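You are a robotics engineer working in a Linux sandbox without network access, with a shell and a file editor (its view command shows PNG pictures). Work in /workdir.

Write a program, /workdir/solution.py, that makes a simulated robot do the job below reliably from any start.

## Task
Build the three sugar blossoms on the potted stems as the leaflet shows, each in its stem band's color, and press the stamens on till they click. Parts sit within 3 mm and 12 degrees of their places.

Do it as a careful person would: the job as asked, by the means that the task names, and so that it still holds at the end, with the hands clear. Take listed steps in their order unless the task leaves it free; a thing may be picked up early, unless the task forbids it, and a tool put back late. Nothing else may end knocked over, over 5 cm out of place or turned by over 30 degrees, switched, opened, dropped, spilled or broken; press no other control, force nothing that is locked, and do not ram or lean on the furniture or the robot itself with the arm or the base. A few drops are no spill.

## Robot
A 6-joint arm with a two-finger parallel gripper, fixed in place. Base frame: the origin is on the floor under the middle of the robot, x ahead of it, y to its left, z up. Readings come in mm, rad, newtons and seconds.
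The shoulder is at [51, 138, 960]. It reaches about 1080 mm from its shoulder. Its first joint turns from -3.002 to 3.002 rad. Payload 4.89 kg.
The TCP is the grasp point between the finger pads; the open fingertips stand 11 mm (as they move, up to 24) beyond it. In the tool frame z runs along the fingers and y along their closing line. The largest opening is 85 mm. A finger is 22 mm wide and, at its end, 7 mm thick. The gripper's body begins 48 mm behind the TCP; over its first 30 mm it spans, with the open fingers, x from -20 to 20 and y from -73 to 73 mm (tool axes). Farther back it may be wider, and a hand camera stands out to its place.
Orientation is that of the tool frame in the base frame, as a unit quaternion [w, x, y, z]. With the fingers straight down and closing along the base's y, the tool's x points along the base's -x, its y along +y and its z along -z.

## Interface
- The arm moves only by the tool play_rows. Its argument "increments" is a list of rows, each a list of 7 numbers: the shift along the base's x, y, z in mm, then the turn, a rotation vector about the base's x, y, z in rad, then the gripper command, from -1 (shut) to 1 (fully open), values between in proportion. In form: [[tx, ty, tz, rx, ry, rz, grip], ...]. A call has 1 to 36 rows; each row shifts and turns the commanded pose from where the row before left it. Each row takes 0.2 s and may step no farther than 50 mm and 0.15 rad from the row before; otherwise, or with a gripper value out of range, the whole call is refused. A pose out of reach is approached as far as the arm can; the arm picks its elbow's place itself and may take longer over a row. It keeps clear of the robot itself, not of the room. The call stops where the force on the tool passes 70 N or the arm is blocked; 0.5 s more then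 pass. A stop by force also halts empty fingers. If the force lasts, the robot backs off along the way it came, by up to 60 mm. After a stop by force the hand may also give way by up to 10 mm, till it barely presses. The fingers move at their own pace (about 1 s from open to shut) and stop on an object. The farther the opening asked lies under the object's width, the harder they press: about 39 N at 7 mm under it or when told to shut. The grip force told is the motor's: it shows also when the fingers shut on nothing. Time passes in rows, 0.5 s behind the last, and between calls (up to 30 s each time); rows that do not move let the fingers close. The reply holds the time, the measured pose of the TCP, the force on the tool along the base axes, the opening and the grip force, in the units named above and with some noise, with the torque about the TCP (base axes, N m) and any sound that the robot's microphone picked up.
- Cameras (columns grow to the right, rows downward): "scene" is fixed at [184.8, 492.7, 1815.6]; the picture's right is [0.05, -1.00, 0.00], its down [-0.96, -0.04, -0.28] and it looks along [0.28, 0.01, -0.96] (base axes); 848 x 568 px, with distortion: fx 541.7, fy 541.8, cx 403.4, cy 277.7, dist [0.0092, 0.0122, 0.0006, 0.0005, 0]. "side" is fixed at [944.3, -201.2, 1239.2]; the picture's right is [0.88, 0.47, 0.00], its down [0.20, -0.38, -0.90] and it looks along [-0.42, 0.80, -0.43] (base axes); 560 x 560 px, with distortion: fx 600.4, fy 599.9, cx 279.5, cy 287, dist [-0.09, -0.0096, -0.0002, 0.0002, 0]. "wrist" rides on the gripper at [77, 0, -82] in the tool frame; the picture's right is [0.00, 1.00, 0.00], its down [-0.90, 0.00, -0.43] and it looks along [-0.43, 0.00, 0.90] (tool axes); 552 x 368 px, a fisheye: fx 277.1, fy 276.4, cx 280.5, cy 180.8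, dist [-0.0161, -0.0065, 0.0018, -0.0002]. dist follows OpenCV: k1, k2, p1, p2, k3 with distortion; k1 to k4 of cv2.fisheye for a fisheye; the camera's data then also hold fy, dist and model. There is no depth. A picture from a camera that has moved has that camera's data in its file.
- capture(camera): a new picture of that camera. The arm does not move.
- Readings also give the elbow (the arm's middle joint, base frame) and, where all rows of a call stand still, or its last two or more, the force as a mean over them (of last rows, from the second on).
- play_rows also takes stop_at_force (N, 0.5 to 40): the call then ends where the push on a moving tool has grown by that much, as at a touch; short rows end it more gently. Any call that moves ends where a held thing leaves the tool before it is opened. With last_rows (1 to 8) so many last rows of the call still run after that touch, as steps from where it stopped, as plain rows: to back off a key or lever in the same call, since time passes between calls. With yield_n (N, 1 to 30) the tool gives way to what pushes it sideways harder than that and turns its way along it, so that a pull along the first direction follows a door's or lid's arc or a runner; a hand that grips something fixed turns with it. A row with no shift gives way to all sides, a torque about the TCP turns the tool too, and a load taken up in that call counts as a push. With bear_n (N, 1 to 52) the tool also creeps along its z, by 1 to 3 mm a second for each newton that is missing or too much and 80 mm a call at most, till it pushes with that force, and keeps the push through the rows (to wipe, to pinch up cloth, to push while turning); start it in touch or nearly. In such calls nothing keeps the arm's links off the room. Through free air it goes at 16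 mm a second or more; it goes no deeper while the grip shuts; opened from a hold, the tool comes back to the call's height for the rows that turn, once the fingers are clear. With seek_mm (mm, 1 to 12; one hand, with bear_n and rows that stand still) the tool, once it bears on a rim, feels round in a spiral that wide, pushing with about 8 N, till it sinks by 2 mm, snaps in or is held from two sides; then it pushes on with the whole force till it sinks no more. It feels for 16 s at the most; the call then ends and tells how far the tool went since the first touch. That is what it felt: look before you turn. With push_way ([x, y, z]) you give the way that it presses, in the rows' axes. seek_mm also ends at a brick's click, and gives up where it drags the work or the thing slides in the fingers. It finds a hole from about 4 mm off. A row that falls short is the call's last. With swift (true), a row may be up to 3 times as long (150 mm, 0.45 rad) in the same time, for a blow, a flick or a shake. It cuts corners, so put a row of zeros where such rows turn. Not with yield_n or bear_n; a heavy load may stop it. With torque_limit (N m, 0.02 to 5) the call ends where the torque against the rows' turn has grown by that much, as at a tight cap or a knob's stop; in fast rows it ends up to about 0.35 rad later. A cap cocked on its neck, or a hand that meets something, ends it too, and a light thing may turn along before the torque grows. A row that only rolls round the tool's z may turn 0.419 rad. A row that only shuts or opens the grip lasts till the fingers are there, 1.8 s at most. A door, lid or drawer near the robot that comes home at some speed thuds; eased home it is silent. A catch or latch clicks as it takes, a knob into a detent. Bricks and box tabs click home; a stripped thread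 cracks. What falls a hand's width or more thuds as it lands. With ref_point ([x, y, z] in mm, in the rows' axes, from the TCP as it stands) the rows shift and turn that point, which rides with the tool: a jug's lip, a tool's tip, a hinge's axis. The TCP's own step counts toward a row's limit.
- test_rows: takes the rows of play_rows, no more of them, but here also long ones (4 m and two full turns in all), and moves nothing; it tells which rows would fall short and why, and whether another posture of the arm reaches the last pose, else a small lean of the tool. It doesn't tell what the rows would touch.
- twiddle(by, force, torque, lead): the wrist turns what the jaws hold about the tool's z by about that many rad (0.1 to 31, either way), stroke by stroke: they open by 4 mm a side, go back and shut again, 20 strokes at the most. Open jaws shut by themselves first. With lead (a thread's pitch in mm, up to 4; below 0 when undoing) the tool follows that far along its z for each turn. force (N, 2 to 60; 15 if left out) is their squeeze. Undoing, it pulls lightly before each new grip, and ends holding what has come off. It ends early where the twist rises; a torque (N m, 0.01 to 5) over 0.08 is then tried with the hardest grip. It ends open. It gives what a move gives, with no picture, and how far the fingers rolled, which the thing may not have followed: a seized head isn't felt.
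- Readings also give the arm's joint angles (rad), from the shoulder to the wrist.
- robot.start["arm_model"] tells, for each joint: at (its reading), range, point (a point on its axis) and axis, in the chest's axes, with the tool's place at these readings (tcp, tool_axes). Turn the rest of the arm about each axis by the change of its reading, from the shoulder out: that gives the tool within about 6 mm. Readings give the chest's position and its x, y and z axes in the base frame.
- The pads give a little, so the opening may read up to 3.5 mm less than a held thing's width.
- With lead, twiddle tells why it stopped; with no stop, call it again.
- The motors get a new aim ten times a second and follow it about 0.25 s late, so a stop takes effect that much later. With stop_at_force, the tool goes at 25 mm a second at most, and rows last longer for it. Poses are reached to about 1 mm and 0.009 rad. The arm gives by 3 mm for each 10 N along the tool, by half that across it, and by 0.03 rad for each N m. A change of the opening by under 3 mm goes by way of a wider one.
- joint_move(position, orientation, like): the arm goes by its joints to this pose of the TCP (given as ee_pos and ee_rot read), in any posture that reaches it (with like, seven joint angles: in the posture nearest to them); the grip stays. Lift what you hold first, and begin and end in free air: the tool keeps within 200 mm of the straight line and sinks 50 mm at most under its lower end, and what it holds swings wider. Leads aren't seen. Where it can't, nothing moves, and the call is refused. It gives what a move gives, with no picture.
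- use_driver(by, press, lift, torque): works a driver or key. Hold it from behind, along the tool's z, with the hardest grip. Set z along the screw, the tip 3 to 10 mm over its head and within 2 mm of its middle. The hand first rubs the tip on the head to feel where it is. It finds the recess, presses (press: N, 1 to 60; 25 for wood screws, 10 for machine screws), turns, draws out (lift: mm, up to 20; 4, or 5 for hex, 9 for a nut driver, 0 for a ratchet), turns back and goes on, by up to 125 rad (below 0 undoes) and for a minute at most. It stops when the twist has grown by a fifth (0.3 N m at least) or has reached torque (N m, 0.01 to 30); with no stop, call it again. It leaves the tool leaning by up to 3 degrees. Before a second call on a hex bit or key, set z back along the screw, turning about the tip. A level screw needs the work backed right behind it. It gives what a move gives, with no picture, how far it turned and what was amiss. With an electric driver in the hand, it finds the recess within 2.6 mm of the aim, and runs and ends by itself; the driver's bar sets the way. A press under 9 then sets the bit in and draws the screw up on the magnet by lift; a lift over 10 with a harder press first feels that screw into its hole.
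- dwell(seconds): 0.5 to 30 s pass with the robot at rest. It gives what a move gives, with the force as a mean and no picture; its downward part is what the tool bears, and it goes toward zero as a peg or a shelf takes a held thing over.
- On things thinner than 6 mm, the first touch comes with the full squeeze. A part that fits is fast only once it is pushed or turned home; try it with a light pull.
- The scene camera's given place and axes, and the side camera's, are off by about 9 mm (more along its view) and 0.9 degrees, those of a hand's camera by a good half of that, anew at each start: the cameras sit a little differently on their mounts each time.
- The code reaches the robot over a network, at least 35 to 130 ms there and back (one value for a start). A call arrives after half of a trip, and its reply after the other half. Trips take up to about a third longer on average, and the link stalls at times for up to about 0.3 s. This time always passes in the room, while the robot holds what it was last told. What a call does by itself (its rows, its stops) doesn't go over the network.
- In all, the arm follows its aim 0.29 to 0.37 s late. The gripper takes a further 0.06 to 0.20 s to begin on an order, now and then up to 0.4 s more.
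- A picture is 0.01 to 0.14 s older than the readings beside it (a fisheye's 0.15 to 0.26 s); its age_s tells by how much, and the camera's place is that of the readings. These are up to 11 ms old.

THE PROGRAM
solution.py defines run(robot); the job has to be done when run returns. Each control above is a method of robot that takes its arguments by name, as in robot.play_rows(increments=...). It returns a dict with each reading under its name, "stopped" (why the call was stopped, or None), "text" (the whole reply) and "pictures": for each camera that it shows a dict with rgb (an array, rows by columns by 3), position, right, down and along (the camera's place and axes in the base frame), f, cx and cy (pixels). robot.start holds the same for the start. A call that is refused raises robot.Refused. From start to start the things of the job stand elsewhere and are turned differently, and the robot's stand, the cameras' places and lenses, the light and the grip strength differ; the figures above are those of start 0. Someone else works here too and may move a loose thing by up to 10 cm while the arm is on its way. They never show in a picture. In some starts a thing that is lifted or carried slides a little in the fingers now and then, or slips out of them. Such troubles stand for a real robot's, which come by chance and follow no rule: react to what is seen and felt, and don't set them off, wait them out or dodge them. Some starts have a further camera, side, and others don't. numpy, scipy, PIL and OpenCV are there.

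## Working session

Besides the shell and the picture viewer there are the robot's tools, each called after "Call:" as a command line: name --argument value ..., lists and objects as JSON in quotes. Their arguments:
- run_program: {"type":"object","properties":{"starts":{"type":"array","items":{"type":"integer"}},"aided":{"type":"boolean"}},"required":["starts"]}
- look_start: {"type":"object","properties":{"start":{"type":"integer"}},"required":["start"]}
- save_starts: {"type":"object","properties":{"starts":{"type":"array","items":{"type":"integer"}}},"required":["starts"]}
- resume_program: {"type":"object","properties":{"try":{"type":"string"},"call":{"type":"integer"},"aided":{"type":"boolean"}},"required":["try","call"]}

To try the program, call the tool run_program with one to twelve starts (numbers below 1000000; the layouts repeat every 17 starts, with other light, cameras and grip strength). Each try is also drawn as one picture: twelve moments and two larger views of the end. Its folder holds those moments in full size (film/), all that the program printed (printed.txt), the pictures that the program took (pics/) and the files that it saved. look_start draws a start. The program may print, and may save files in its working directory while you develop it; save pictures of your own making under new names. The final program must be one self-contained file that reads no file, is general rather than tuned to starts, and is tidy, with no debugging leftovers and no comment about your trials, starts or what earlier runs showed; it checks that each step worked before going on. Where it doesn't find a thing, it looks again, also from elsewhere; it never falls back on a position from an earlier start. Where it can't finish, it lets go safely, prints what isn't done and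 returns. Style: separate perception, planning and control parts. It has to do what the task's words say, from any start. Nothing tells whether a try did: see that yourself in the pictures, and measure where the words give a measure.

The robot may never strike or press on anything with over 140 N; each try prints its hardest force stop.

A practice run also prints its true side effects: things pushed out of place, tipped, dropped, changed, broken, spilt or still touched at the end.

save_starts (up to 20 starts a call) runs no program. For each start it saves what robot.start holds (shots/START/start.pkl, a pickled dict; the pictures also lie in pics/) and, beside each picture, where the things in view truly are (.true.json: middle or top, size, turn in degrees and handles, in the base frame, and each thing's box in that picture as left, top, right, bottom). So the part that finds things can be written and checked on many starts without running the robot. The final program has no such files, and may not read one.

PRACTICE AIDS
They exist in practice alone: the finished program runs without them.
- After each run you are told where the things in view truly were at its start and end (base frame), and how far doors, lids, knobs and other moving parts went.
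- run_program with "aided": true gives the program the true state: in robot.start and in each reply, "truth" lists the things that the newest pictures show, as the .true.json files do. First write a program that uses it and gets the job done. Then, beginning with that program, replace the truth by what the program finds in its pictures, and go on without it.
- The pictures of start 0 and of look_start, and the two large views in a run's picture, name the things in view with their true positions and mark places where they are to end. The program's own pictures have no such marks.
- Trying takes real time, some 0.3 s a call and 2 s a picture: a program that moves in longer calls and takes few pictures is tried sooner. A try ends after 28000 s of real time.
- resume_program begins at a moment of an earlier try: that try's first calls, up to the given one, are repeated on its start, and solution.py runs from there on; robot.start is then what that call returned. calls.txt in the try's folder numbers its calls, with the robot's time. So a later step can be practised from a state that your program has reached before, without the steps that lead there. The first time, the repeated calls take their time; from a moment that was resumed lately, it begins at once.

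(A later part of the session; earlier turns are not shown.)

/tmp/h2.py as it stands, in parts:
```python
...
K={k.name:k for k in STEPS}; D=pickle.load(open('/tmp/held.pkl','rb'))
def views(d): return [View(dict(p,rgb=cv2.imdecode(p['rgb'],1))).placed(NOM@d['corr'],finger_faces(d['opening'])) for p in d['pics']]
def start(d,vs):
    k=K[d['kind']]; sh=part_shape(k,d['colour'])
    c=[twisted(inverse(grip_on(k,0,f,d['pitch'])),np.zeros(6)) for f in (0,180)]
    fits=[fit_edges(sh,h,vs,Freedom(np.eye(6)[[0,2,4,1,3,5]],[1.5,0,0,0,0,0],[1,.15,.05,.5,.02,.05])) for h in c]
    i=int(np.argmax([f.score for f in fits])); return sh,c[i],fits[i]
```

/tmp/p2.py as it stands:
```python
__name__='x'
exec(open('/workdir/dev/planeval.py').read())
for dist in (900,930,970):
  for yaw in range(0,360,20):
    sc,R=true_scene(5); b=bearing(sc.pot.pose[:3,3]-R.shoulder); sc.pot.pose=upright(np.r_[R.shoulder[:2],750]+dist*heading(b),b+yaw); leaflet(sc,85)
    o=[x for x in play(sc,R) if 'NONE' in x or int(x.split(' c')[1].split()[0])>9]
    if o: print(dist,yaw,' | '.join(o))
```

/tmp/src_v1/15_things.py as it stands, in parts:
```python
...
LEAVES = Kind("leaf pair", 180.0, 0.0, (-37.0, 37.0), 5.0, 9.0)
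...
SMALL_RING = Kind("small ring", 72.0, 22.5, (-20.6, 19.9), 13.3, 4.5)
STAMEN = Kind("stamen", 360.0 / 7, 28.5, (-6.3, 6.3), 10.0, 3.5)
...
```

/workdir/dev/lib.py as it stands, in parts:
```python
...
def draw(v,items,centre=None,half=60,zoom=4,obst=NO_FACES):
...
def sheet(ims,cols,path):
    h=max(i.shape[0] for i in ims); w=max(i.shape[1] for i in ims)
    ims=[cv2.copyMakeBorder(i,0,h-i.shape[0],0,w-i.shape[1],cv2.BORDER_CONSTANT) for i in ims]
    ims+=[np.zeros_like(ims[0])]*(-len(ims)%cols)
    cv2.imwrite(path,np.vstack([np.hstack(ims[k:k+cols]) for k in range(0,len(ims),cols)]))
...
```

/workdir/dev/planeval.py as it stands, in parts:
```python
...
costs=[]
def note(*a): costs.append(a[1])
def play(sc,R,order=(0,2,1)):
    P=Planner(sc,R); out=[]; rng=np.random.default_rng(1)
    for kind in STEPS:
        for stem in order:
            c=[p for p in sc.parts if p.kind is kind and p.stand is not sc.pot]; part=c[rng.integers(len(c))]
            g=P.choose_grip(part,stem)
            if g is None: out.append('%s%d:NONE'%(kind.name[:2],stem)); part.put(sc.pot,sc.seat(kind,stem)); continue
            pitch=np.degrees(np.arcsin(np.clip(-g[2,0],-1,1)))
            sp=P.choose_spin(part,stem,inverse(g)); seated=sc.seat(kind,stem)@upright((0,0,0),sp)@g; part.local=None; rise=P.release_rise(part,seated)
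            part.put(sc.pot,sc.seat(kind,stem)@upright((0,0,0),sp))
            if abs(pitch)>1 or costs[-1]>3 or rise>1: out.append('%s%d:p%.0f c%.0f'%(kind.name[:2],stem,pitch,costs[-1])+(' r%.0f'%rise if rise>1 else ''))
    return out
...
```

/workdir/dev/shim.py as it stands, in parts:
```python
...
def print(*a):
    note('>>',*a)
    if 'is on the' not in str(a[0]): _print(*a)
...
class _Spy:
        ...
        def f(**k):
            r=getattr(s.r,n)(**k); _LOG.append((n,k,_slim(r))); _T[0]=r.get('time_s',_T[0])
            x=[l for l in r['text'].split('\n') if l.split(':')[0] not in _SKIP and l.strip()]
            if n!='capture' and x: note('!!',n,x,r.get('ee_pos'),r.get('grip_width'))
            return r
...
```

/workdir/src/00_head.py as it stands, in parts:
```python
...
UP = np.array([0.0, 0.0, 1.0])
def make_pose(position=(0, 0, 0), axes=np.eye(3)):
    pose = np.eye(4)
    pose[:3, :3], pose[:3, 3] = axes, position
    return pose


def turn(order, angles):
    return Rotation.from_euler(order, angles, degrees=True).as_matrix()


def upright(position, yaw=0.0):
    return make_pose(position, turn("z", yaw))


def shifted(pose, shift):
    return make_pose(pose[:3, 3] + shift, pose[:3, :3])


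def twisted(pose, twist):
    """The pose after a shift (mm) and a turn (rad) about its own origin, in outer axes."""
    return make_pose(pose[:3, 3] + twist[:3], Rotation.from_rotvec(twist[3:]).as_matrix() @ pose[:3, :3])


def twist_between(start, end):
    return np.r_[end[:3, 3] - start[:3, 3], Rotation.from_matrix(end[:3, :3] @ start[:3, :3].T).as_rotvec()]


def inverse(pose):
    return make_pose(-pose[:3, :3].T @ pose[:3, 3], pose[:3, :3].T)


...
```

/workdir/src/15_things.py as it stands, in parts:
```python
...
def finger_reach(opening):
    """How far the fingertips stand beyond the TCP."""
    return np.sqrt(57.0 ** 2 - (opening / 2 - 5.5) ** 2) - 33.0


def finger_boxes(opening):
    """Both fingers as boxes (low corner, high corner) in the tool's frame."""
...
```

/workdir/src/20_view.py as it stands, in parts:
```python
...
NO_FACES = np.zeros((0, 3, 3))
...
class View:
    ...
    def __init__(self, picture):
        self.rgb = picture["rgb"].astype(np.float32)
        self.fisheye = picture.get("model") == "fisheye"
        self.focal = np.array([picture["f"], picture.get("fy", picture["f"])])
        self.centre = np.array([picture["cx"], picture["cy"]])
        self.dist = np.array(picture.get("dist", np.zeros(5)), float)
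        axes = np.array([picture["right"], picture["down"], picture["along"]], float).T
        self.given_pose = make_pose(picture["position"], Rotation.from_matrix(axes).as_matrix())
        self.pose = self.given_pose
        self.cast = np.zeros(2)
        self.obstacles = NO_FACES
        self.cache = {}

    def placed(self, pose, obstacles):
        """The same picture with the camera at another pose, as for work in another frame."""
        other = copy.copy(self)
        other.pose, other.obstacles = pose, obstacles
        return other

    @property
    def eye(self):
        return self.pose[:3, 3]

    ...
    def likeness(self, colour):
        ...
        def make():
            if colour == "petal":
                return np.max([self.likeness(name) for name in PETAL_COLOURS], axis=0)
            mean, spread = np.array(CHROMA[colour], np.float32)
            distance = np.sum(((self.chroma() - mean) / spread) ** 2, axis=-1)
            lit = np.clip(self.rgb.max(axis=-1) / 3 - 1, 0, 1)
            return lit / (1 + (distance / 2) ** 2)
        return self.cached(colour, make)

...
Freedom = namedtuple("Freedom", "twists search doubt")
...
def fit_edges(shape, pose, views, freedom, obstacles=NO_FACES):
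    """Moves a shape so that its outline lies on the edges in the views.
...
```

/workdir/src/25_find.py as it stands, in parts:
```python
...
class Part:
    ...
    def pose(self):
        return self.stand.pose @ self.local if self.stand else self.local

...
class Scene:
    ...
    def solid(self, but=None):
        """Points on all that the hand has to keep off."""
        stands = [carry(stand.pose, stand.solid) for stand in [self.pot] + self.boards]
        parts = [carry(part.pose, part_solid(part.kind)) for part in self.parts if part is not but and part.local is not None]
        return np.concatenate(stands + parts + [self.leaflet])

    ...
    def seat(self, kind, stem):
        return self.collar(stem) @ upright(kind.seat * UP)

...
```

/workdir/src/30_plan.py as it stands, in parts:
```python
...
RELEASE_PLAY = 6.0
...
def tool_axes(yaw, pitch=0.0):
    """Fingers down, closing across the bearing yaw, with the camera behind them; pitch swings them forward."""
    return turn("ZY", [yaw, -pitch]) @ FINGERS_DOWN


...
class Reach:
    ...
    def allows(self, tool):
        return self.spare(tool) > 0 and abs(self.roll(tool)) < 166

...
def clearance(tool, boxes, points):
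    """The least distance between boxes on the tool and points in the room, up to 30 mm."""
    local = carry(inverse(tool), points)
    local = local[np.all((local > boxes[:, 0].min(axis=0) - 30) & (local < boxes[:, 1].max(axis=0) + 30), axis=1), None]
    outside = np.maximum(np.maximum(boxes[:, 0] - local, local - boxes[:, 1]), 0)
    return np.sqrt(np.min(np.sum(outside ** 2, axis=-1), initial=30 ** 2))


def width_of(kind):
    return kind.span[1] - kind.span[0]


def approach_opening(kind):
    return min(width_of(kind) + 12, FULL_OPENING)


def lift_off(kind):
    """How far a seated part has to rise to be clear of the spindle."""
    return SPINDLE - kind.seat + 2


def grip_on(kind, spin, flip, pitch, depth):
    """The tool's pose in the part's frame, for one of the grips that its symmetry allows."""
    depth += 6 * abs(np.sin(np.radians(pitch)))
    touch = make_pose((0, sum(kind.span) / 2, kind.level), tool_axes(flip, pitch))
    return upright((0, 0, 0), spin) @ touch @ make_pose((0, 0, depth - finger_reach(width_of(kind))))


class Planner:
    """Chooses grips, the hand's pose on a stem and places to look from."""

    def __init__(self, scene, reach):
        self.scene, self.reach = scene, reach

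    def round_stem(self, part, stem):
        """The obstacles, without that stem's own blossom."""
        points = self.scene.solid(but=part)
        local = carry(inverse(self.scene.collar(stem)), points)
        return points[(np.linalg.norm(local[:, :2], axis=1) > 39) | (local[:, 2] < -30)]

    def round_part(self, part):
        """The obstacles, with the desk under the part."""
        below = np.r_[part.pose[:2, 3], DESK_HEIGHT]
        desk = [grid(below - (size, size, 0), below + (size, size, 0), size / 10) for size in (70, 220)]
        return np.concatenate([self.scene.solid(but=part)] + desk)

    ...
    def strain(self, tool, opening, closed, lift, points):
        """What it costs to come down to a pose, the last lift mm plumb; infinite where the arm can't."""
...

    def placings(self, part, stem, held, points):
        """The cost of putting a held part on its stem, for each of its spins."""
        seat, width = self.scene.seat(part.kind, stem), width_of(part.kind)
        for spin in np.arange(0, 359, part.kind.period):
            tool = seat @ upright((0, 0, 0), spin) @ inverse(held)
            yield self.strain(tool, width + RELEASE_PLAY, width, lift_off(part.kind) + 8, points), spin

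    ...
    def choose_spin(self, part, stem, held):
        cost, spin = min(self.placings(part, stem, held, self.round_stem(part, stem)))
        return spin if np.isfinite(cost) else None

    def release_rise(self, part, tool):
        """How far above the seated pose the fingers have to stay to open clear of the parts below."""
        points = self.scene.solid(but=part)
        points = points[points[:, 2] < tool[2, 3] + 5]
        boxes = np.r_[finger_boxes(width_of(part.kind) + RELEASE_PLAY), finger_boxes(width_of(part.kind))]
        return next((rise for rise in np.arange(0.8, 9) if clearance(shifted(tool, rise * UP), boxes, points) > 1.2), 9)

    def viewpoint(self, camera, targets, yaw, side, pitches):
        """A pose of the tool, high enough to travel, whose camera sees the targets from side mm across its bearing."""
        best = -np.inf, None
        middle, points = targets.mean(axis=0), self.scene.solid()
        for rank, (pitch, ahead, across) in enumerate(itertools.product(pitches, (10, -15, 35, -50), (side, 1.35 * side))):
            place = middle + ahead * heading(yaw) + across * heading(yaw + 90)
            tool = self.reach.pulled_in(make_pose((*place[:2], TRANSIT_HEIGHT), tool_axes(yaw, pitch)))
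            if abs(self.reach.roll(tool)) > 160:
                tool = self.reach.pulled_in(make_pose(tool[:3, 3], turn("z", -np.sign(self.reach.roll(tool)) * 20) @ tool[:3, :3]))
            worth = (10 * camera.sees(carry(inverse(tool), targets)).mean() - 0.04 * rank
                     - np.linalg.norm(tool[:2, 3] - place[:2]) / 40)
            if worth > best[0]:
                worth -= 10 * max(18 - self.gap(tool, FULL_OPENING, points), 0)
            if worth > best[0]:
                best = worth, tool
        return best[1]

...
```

```bash
cd /workdir && python - <<'E'
p='src/30_plan.py'; s=open(p).read()
a=s.index('def grip_on('); b=s.index('class Planner')
s=s[:a]+'''def grip_on(kind, spin, flip, pitch, lean, depth):
    """The tool's pose in the part's frame, for one of the grips that its symmetry allows.

    pitch turns the hand about the line between the pads, lean tips that line.
    """
    depth += abs(np.sin(np.radians(lean))) * width_of(kind) / 2 + abs(np.sin(np.radians(pitch))) * min(depth / 2, 6)
    touch = make_pose((0, sum(kind.span) / 2, kind.level), turn("x", lean) @ tool_axes(flip, pitch))
    return upright((0, 0, 0), spin) @ touch @ make_pose((0, 0, depth - finger_reach(width_of(kind))))


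def grip_styles(kind):
    """Ways to hold a part, as (cost, flip, pitch, lean, depth), the plainest first."""
    pitches = [0] + [way * pitch for pitch in (6, 12, 18, 24, 30, 36) for way in (1, -1)]
    depths = [kind.depth] + [depth for depth in (6.0, 3.5) if depth < kind.depth]
    leans = (0, 7, -7, 14, -14) if kind is LEAVES else (0,)
    ease = 9 if kind in (SMALL_RING, STAMEN) else 13
    return sorted(((pitch / ease) ** 2 + (lean / 5) ** 2 + 0.7 * (kind.depth - depth), flip, pitch, lean, depth)
                  for flip, pitch, lean, depth in itertools.product((0, 180), pitches, leans, depths))


Placing = namedtuple("Placing", "cost spin rise")


'''+s[b:]
a=s.index('    def placings('); b=s.index('    def viewpoint(')
s=s[:a]+'''    def placing(self, part, stem, held, points):
        """The cheapest way to put a held part on its stem: its spin, and from how high it slides down by itself."""
        kind, width = part.kind, width_of(part.kind)
        best = Placing(np.inf, 0, 0)
        for rise, spin in itertools.product(np.arange(0, max(lift_off(kind) - 9, 1), 13), np.arange(0, 359, kind.period)):
            if rise / 2.5 < best.cost:
                tool = self.scene.seat(kind, stem) @ upright(rise * UP, spin) @ inverse(held)
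                cost = rise / 2.5 + self.strain(tool, width + RELEASE_PLAY, width, lift_off(kind) + 8 - rise, points)
                best = min(best, Placing(cost, spin, rise))
        return best

    def choose_grip(self, part, stem):
        """The tool's pose in the part's frame that suits both the pick and the stem, or None."""
        kind, seated = part.kind, part.stand is self.scene.pot
        here = self.round_stem(part, stem) if seated else self.round_part(part)
        there, lift = self.round_stem(part, stem), lift_off(kind) + 4 if seated else 22
        best = np.inf, None
        for cost, *style in grip_styles(kind):
            if cost >= best[0]:
                break
            cost += self.placing(part, stem, inverse(grip_on(kind, 0, *style)), there).cost
            for spin in np.arange(0, 359, kind.period) if cost < best[0] else ():
                grip = grip_on(kind, spin, *style)
                total = cost + self.strain(part.pose @ grip, approach_opening(kind), width_of(kind), lift, here)
                if total < best[0]:
                    best = total, grip
        note("grip cost", best[0])
        return best[1]

    def choose_placing(self, part, stem, held):
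        """As placing, and high enough for the fingers to open clear of the parts below; None if there is no way."""
        placing = self.placing(part, stem, held, self.round_stem(part, stem))
        if np.isinf(placing.cost):
            return None
        tool = self.scene.seat(part.kind, stem) @ upright((0, 0, 0), placing.spin) @ inverse(held)
        boxes = np.r_[finger_boxes(width_of(part.kind) + RELEASE_PLAY), finger_boxes(width_of(part.kind))]
        points = self.scene.solid(but=part)
        rise = next((rise for rise in np.arange(0.8, 8) if clearance(shifted(tool, rise * UP), boxes, points) > 1.2), 8)
        return placing._replace(rise=max(placing.rise, rise))

'''+s[b:]
open(p,'w').write(s)
p='dev/planeval.py'; s=open(p).read()
s=s.replace("sp=P.choose_spin(part,stem,inverse(g)); seated=sc.seat(kind,stem)@upright((0,0,0),sp)@g; part.local=None; rise=P.release_rise(part,seated)","part.local=None; _,sp,rise=P.choose_placing(part,stem,inverse(g)); lean=np.degrees(np.arcsin(g[2,1]))")
s=s.replace("if abs(pitch)>1 or costs[-1]>3 or rise>1:","if abs(pitch)>1 or costs[-1]>3 or rise>3:").replace("+(' r%.0f'%rise if rise>1 else '')","+(' r%.0f'%rise if rise>1 else '')+(' l%.0f'%lean if abs(lean)>1 else '')")
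open(p,'w').write(s)
E
python dev/planeval.py | grep ':' ; sed -i 's/(900,930,970)/(900,930)/; s/range(0,360,20)/range(0,360,30)/' /tmp/p2.py; timeout 400 python /tmp/p2.py
```

```text
3 6s la0:p6 c0
4 6s la1:p-6 c0
5 5s le0:p-12 c14 l7 | le2:p6 c3 | le1:p6 c3 | ca0:p18 c3 | ca1:p6 c1 | la0:p18 c3 | la2:p12 c1 | la1:p6 c0 | sm0:p18 c4 r7 | sm1:p6 c1 r5 | st0:p12 c5 r3 | st1:p6 c2 r2
6 5s le2:p12 c9 r13 | ca2:p12 c2 | ca1:p12 c2 | la0:p24 c4 | la2:p12 c1 | sm2:p12 c2 r6 | sm1:p6 c1 r5 | st2:p12 c3 r3
7 4s le0:p6 c2 | ca0:p12 c2 | la0:p18 c2 | la2:p6 c1 | sm0:p6 c1 r5 | st0:p6 c2 r2
8 5s le1:p-0 c3
12 6s le2:p6 c14 l7 | ca2:p12 c2 | la0:p6 c0 | la2:p12 c1 | sm2:p12 c2 r6 | st2:p12 c3 r3
13 5s le2:p-12 c8 | ca2:p12 c2 | ca1:p6 c1 | la0:p18 c2 | la2:p12 c1 | la1:p6 c0 | sm2:p12 c2 r6 | st2:p12 c3 r2
14 4s le0:p12 c5 | ca0:p12 c2 | la0:p12 c1 | sm0:p12 c2 r6 | st0:p12 c3 r2
15 4s le0:p6 c2 | ca0:p6 c1 | la0:p6 c0 | sm0:p6 c1 r5 | st0:p6 c2
900 0 le0:p24 c15 r13
900 30 le0:p24 c15 r13
900 60 le0:p-12 c14 l7
900 90 le2:p-0 c10 l-7
900 120 le2:p-12 c14 l-7
900 150 le2:p24 c19 r26
900 180 le2:p24 c19 r26
900 210 le2:p24 c19 r26
900 240 le2:p-12 c14 l7
900 270 le1:NONE
900 300 le0:p12 c12 l7
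900 330 le0:p24 c15 r13
930 0 le0:p30 c20 r13 | sm0:p30 c12 r8 | st0:p30 c13 r6
930 30 le0:p30 c20 r13 | sm0:p30 c11 r8 | st0:p30 c13 r6
930 60 le0:p-24 c23 r13 l7
930 90 le0:NONE | le2:NONE | le1:p-0 c10 l-7
930 120 le2:p24 c26 r26 l7
930 150 le2:p30 c24 r26 | sm2:p30 c11 r8 | st2:p24 c10 r5
930 180 le2:p30 c23 r26 | ca2:p30 c12 | la2:p30 c11 | sm2:p30 c13 r8 | st2:p30 c13 r6
930 210 le2:p30 c23 r26 | ca2:p36 c10 | la2:p30 c11 | sm2:p30 c13 r8 | st2:p24 c10 r5
930 240 le2:p36 c29 r26 | le1:p30 c11
930 270 le0:NONE | le2:NONE | le1:NONE
930 300 le0:p-24 c20 l-7 | le1:p30 c11
930 330 le0:p30 c20 r13 | sm0:p30 c11 r8 | st0:p30 c13 r6
```

```bash
cd /workdir && ls -la /tmp/held.pkl /tmp/h2.py && cat /tmp/h2.py && grep -n "held\|!!\|>>" runs/011_start2/notes.txt | tail -22 | cut -c1-230
```

```text
-rw-r--r-- 1 agent agent      577 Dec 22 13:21 /tmp/h2.py
-rw-r--r-- 1 agent agent 56905268 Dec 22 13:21 /tmp/held.pkl
exec(open('/workdir/dev/lib.py').read())
K={k.name:k for k in STEPS}; D=pickle.load(open('/tmp/held.pkl','rb'))
def views(d): return [View(dict(p,rgb=cv2.imdecode(p['rgb'],1))).placed(NOM@d['corr'],finger_faces(d['opening'])) for p in d['pics']]
def start(d,vs):
    k=K[d['kind']]; sh=part_shape(k,d['colour'])
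    c=[twisted(inverse(grip_on(k,0,f,d['pitch'])),np.zeros(6)) for f in (0,180)]
    fits=[fit_edges(sh,h,vs,Freedom(np.eye(6)[[0,2,4,1,3,5]],[1.5,0,0,0,0,0],[1,.15,.05,.5,.02,.05])) for h in c]
    i=int(np.argmax([f.score for f in fits])); return sh,c[i],fits[i]
16:33 t56 held green leaf pair edge 0.23 296.19 colour 0.66 1.00 [-0.04  0.33 -0.12  0.99  1.26  0.32]
26:48 t77 >> The green leaf pair is on the purple stem.
33:66 t107 held green leaf pair edge 0.29 290.16 colour 0.68 1.00 [-0.24  0.41 -0.19  0.15  1.03  0.79]
43:82 t129 >> The green leaf pair is on the pink stem.
50:98 t156 held green leaf pair edge 0.35 296.30 colour 0.64 1.00 [ 0.03  0.39 -0.07  0.66  1.63  0.52]
60:113 t178 >> The green leaf pair is on the white stem.
67:130 t204 held green calyx edge 0.12 249.89 colour 0.07 1.00 [-1.92  0.21 -0.01  0.67  4.45 -0.15]
77:144 t224 >> The green calyx is on the purple stem.
84:160 t246 held green calyx edge 0.16 256.22 colour 0.13 1.00 [-2.03  0.21 -0.04  0.62  4.02 -0.38]
94:174 t265 >> The green calyx is on the pink stem.
101:190 t286 held green calyx edge 0.08 254.18 colour 0.11 1.00 [-0.75  0.3   0.    0.21 -1.12  0.18]
111:206 t309 >> The green calyx is on the white stem.
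118:222 t332 held purple large ring edge 0.22 290.22 colour 0.36 1.00 [-0.31 -0.01  0.07  0.24  0.32  0.1 ]
128:237 t352 >> The purple large ring is on the purple stem.
139:258 t380 >> Trying again: the pot is not to be seen.
145:266 t391 >> Trying again: the pot is not to be seen.
151:274 t402 >> Trying again: the pot is not to be seen.
157:282 t412 >> Trying again: the pot is not to be seen.
161:289 t423 !! play_rows ['heard: thud', 'stopped in row 8: the held thing left the tool; the commanded pose is now the measured one'] [435.9, 599.3, 1022.8] 49.80
162:289 t423 >> Trying again: a move was cut short: stopped in row 8: the held thing left the tool; the commanded pose is now the measured one.
163:293 t427 >> Not finished: the pink large ring is not in the hand: 49.8.
```

```bash
cd /workdir && sed -i "s/grip_on(k,0,f,d\['pitch'\])/grip_on(k,0,f,d['pitch'],0,k.depth)/" /tmp/h2.py && cat > /tmp/h3.py <<'E'
exec(open('/tmp/h2.py').read())
print(D[0].keys())
ims=[]
sel=[d for d in D if d['kind']=='calyx'][::2][:10]+[d for d in D if d['kind']=='stamen'][::3][:5]
for d in sel:
    vs=views(d); sh,h,f=start(d,vs); print(d.get('run'),d['kind'],round(f.score,2),twist_between(h,f.pose)*[1,1,1,57,57,57])
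    im=draw(vs[0],[(sh,f.pose)],f.pose[:3,3]+[0,0,-6],48,3); ims.append(im)
sheet(ims,5,'/tmp/h3.png')
E
python /tmp/h3.py
```

```text
dict_keys(['run', 'c', 'colour', 'kind', 'pitch', 'tw', 'pics', 'corr', 'opening'])
011_start1 calyx 0.24 [ 1.5   0.24  0.17 -0.39  2.25 -0.75]
011_start1 calyx 0.25 [2.21 0.16 0.22 0.24 3.33 0.57]
011_start2 calyx 0.24 [-0.63  0.19  0.09  0.42  4.44 -0.17]
011_start3 calyx 0.29 [ 0.27  0.09  0.19  0.59  2.32 -0.09]
011_start3 calyx 0.31 [0.85 0.11 0.19 0.45 2.04 0.07]
011_start4 calyx 0.22 [ 1.57 -0.13  0.21  1.52  2.85  1.64]
011_start7 calyx 0.26 [ 2.31  0.59  0.19  0.8   1.76 -0.32]
011_start7 calyx 0.28 [2.07 0.71 0.25 0.09 2.43 0.17]
011_start8 calyx 0.25 [1.06 0.47 0.12 0.47 2.68 0.23]
010_start0 calyx 0.4 [1.95 0.07 0.26 0.92 2.29 0.49]
011_start1 stamen 0.28 [ 0.13 -0.3   0.01  0.56 -0.58  0.06]
011_start3 stamen 0.32 [-1.13 -0.03 -0.01  1.13 -0.22  0.31]
011_start4 stamen 0.31 [-0.09 -0.2  -0.    1.09 -0.29  0.23]
011_start7 stamen 0.43 [-0.14  0.5   0.03  0.62 -1.77 -0.53]
011_start8 stamen 0.2 [-0.68  0.09 -0.    0.47  0.49  0.11]
```

View /tmp/h3.png

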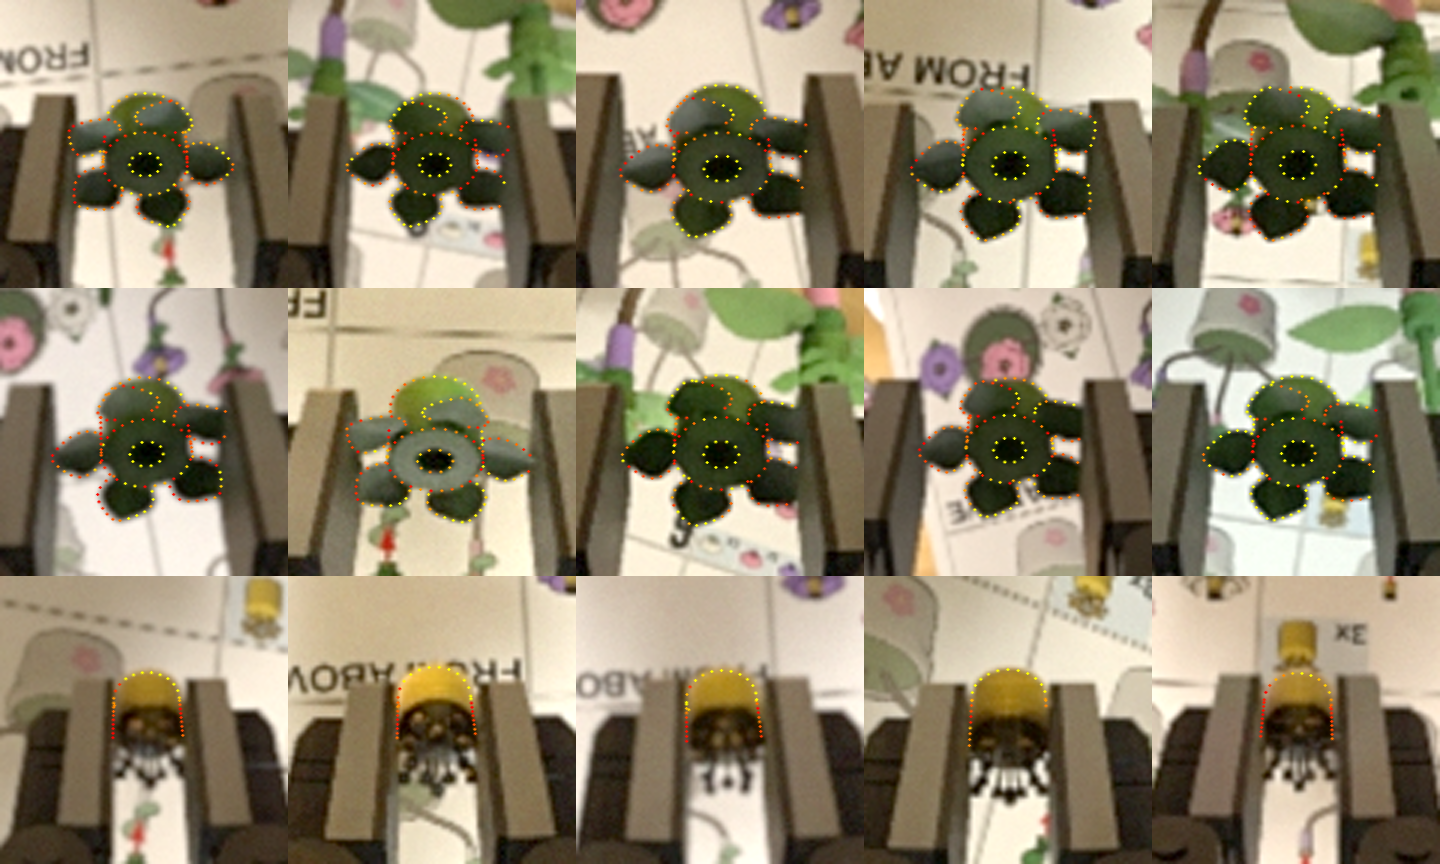

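```bash
cd /workdir && python - <<'E'
p='src/20_view.py'; s=open(p).read()
s=s.replace('''        self.obstacles = NO_FACES
        self.cache = {}
''','''        self.obstacles = NO_FACES
        self.shaded = False         # whether what matters in it may be too dark to show its colour
        self.cache = {}
''')
s=s.replace('''    def placed(self, pose, obstacles):
        """The same picture with the camera at another pose, as for work in another frame."""
        other = copy.copy(self)
        other.pose, other.obstacles = pose, obstacles
        return other
''','''    def placed(self, pose, obstacles):
        """The same picture for work in the tool's frame, in the shade of the hand."""
        other = copy.copy(self)
        other.pose, other.obstacles, other.shaded, other.cache = pose, obstacles, True, {}
        return other
''')
s=s.replace('''            return lit / (1 + (distance / 2) ** 2)
''','''            likeness = lit / (1 + (distance / 2) ** 2)
            if self.shaded:
                brightness = cv2.blur(self.rgb.mean(axis=-1), (2, 2)) / np.percentile(self.rgb, 75)
                likeness = np.maximum(likeness, 0.7 * np.clip(2 - 3.3 * brightness, 0, 1).astype(np.float32))
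            return likeness
''')
open(p,'w').write(s)
E
cat > /tmp/h4.py <<'E'
exec(open('/tmp/h2.py').read())
def note(*a): pass
def measure(k,sh,held,vs):
    tw=np.eye(6)[[0,4,2,1,3,5]]; n=4 if k is STAMEN else 6
    still=fit_edges(sh,held,vs,Freedom(tw[:n],[1.5,0,0,0,0,0][:n],[1,.01 if k is STAMEN else .05,.15,.5,.02,.05][:n]))
    down=held@np.eye(4); g=-held[:3,2]
    fits=[]
    for drop in (0,3,6,9):
        st=shifted(held,drop*g)
        fits.append(fit_edges(sh,st,vs,Freedom(tw[:n],[2.0,0 if k is STAMEN else .2,0,0,0,0][:n],[1.2,.02 if k is STAMEN else .15,1.5,.5,.04,.08][:n])))
    wide=max(fits,key=lambda f:f.score)
    return still,wide
import collections
res=collections.defaultdict(list)
for d in D:
    vs=views(d); sh,h,f=start(d,vs); k=K[d['kind']]; ref=fit_edges(sh,f.pose,vs,Freedom(np.eye(6)[[0,2]],[1,0],[1,.15])).pose
    for name,tw in (('none',[0,0,0,0,0,0]),('z2',[0,0,-2,0,0,0]),('z5',[0,0,-5,0,0,0]),('z8',[0,0,-8,0,0,0]),('x3',[3,0,0,0,0,0]),('p12',[0,0,-3,0,.2,0])):
        if k is STAMEN and name=='p12': continue
        still,wide=measure(k,sh,twisted(ref,np.array(tw,float)),vs[-1:])
        e=lambda f:twist_between(ref,f.pose)[[0,2,4]]*[1,1,57]
        res[d['kind'],name].append(np.r_[still.score,wide.score/still.score,e(still),e(wide)])
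for key,v in res.items():
    v=np.array(v); print('%-11s %-4s'%key,'still %.2f min %.2f'%(v[:,0].mean(),v[:,0].min()),'ratio',np.percentile(v[:,1],[0,50,100]),'| still x',np.percentile(v[:,2],[0,50,100]),'| wide x',np.percentile(v[:,5],[0,50,100]),'z',np.percentile(v[:,6],[0,50,100]),'p',np.percentile(v[:,7],[0,100]).round())
E
time python /tmp/h4.py
```

```text
leaf pair   none still 0.38 min 0.06 ratio [1.04 1.13 9.73] | still x [-0.47 -0.18  1.97] | wide x [-2.74 -1.68  3.23] z [1.26 2.15 6.04] p [-3.  8.]
leaf pair   z2   still 0.31 min 0.06 ratio [1.22 1.34 8.32] | still x [-1.09  1.55  1.7 ] | wide x [-2.8  -1.7   3.18] z [1.27 2.15 5.94] p [-3.  8.]
leaf pair   z5   still 0.05 min 0.04 ratio [ 4.4   9.23 13.96] | still x [-1.7  -0.03  2.  ] | wide x [-2.75 -1.69  3.2 ] z [1.27 2.14 5.62] p [-3.  8.]
leaf pair   z8   still 0.05 min 0.02 ratio [ 4.18 10.65 26.67] | still x [-1.47  0.62  1.42] | wide x [-2.5  -1.59  2.4 ] z [1.17 1.94 5.61] p [-3.  9.]
leaf pair   x3   still 0.17 min 0.06 ratio [1.09 6.4  7.62] | still x [-0.18  3.68  4.8 ] | wide x [-2.36 -1.27  3.53] z [0.19 1.71 5.7 ] p [-11.   8.]
leaf pair   p12  still 0.17 min 0.03 ratio [ 1.49  2.68 13.71] | still x [-1.16  1.84  2.24] | wide x [-2.51 -1.59  3.4 ] z [1.15 1.95 5.74] p [-3.  8.]
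calyx       none still 0.38 min 0.32 ratio [1.02 1.06 1.15] | still x [-0.69 -0.09  0.06] | wide x [-2.73 -1.6  -0.9 ] z [1.16 1.77 3.67] p [-2.  2.]
calyx       z2   still 0.33 min 0.28 ratio [1.15 1.2  1.28] | still x [1.01 1.57 1.75] | wide x [-2.83 -1.68 -0.92] z [0.98 2.04 3.36] p [-2.  2.]
calyx       z5   still 0.07 min 0.05 ratio [2.21 6.48 8.05] | still x [-1.46 -0.4   2.53] | wide x [-2.75 -1.66 -0.59] z [0.77 2.02 3.33] p [-2.  2.]
calyx       z8   still 0.08 min 0.05 ratio [3.24 5.43 7.3 ] | still x [-1.71 -0.77  0.02] | wide x [-2.36 -1.43 -0.73] z [0.95 1.69 2.9 ] p [-2.  2.]
calyx       x3   still 0.22 min 0.07 ratio [1.01 4.06 6.25] | still x [-0.04  3.5   4.5 ] | wide x [-1.76 -0.91 -0.44] z [0.48 1.1  2.2 ] p [-2.  3.]
calyx       p12  still 0.20 min 0.14 ratio [1.54 2.   3.05] | still x [1.88 2.35 2.63] | wide x [-2.3  -1.34 -0.68] z [0.58 1.72 2.96] p [-2.  3.]
large ring  none still 0.24 min 0.08 ratio [1.08 1.25 1.73] | still x [-0.32 -0.08  0.09] | wide x [-2.86 -2.6   1.78] z [0.08 3.01 4.6 ] p [-4.  4.]
large ring  z2   still 0.20 min 0.08 ratio [1.21 1.45 1.86] | still x [0.92 1.64 1.79] | wide x [-2.9  -2.5   2.06] z [-0.25  2.94  4.42] p [-3.  5.]
large ring  z5   still 0.08 min 0.06 ratio [1.7  3.89 6.93] | still x [-0.75  0.03  1.83] | wide x [-2.89 -2.48  4.83] z [-0.54  2.92  4.4 ] p [-4.  8.]
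large ring  z8   still 0.07 min 0.05 ratio [1.76 4.02 7.69] | still x [-1.18  0.49  1.7 ] | wide x [-2.88 -2.46  2.75] z [-1.15  2.78  4.  ] p [-4.  4.]
large ring  x3   still 0.13 min 0.07 ratio [0.88 1.82 4.79] | still x [0.1  2.51 4.25] | wide x [-2.35 -0.74  5.18] z [-0.9   2.44  6.01] p [-15.   8.]
large ring  p12  still 0.13 min 0.08 ratio [1.22 2.28 3.25] | still x [-1.41 -0.53  1.8 ] | wide x [-2.79 -2.24  2.65] z [-0.94  2.64  4.3 ] p [-3.  5.]
small ring  none still 0.27 min 0.08 ratio [1.06 1.23 2.56] | still x [-0.13 -0.06  2.09] | wide x [-3.95 -2.78  0.21] z [2.19 3.43 4.91] p [-4.  2.]
small ring  z2   still 0.23 min 0.07 ratio [1.23 1.39 3.78] | still x [0.65 1.61 2.11] | wide x [-4.1  -2.65  0.26] z [2.27 3.23 4.97] p [-4.  2.]
small ring  z5   still 0.08 min 0.06 ratio [1.88 4.02 6.77] | still x [-1.74  0.29  1.57] | wide x [-3.71 -2.52  2.02] z [1.83 3.08 4.69] p [-4.  2.]
small ring  z8   still 0.07 min 0.05 ratio [1.67 5.55 7.34] | still x [-0.92  0.54  1.88] | wide x [-3.67 -2.48  1.08] z [0.42 2.93 4.65] p [-4. 11.]
small ring  x3   still 0.13 min 0.07 ratio [0.97 2.81 4.45] | still x [0.36 2.9  3.78] | wide x [-3.1  -1.74  4.32] z [-1.15  2.09  4.06] p [-7.  3.]
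small ring  p12  still 0.14 min 0.06 ratio [1.41 2.29 6.73] | still x [-1.26  0.79  1.52] | wide x [-3.47 -2.21  3.63] z [1.78 2.78 4.37] p [-4.  5.]
stamen      none still 0.37 min 0.28 ratio [0.96 1.01 1.06] | still x [-0.15  0.01  0.13] | wide x [-1.37 -1.11  0.17] z [-0.12  1.67  2.38] p [-0.  0.]
stamen      z2   still 0.36 min 0.28 ratio [0.97 1.03 1.13] | still x [1.02 1.18 1.28] | wide x [-1.77 -0.49  0.8 ] z [-1.25  0.85  3.06] p [-0.  0.]
stamen      z5   still 0.18 min 0.10 ratio [1.12 2.62 3.46] | still x [-0.35  0.47  2.72] | wide x [-1.64 -0.55  1.69] z [-3.02  0.96  2.99] p [-0.  0.]
stamen      z8   still 0.27 min 0.15 ratio [1.01 1.35 2.57] | still x [-1.27 -1.   -0.08] | wide x [-0.85 -0.38  1.68] z [-7.85  0.46  1.01] p [-0.  0.]
stamen      x3   still 0.20 min 0.07 ratio [0.78 1.03 2.11] | still x [0.1  2.64 3.99] | wide x [0.87 2.2  3.94] z [-1.77  0.34  6.06] p [-0.  0.]
real	0m32.506s
user	0m32.919s
sys	0m0.252s
```

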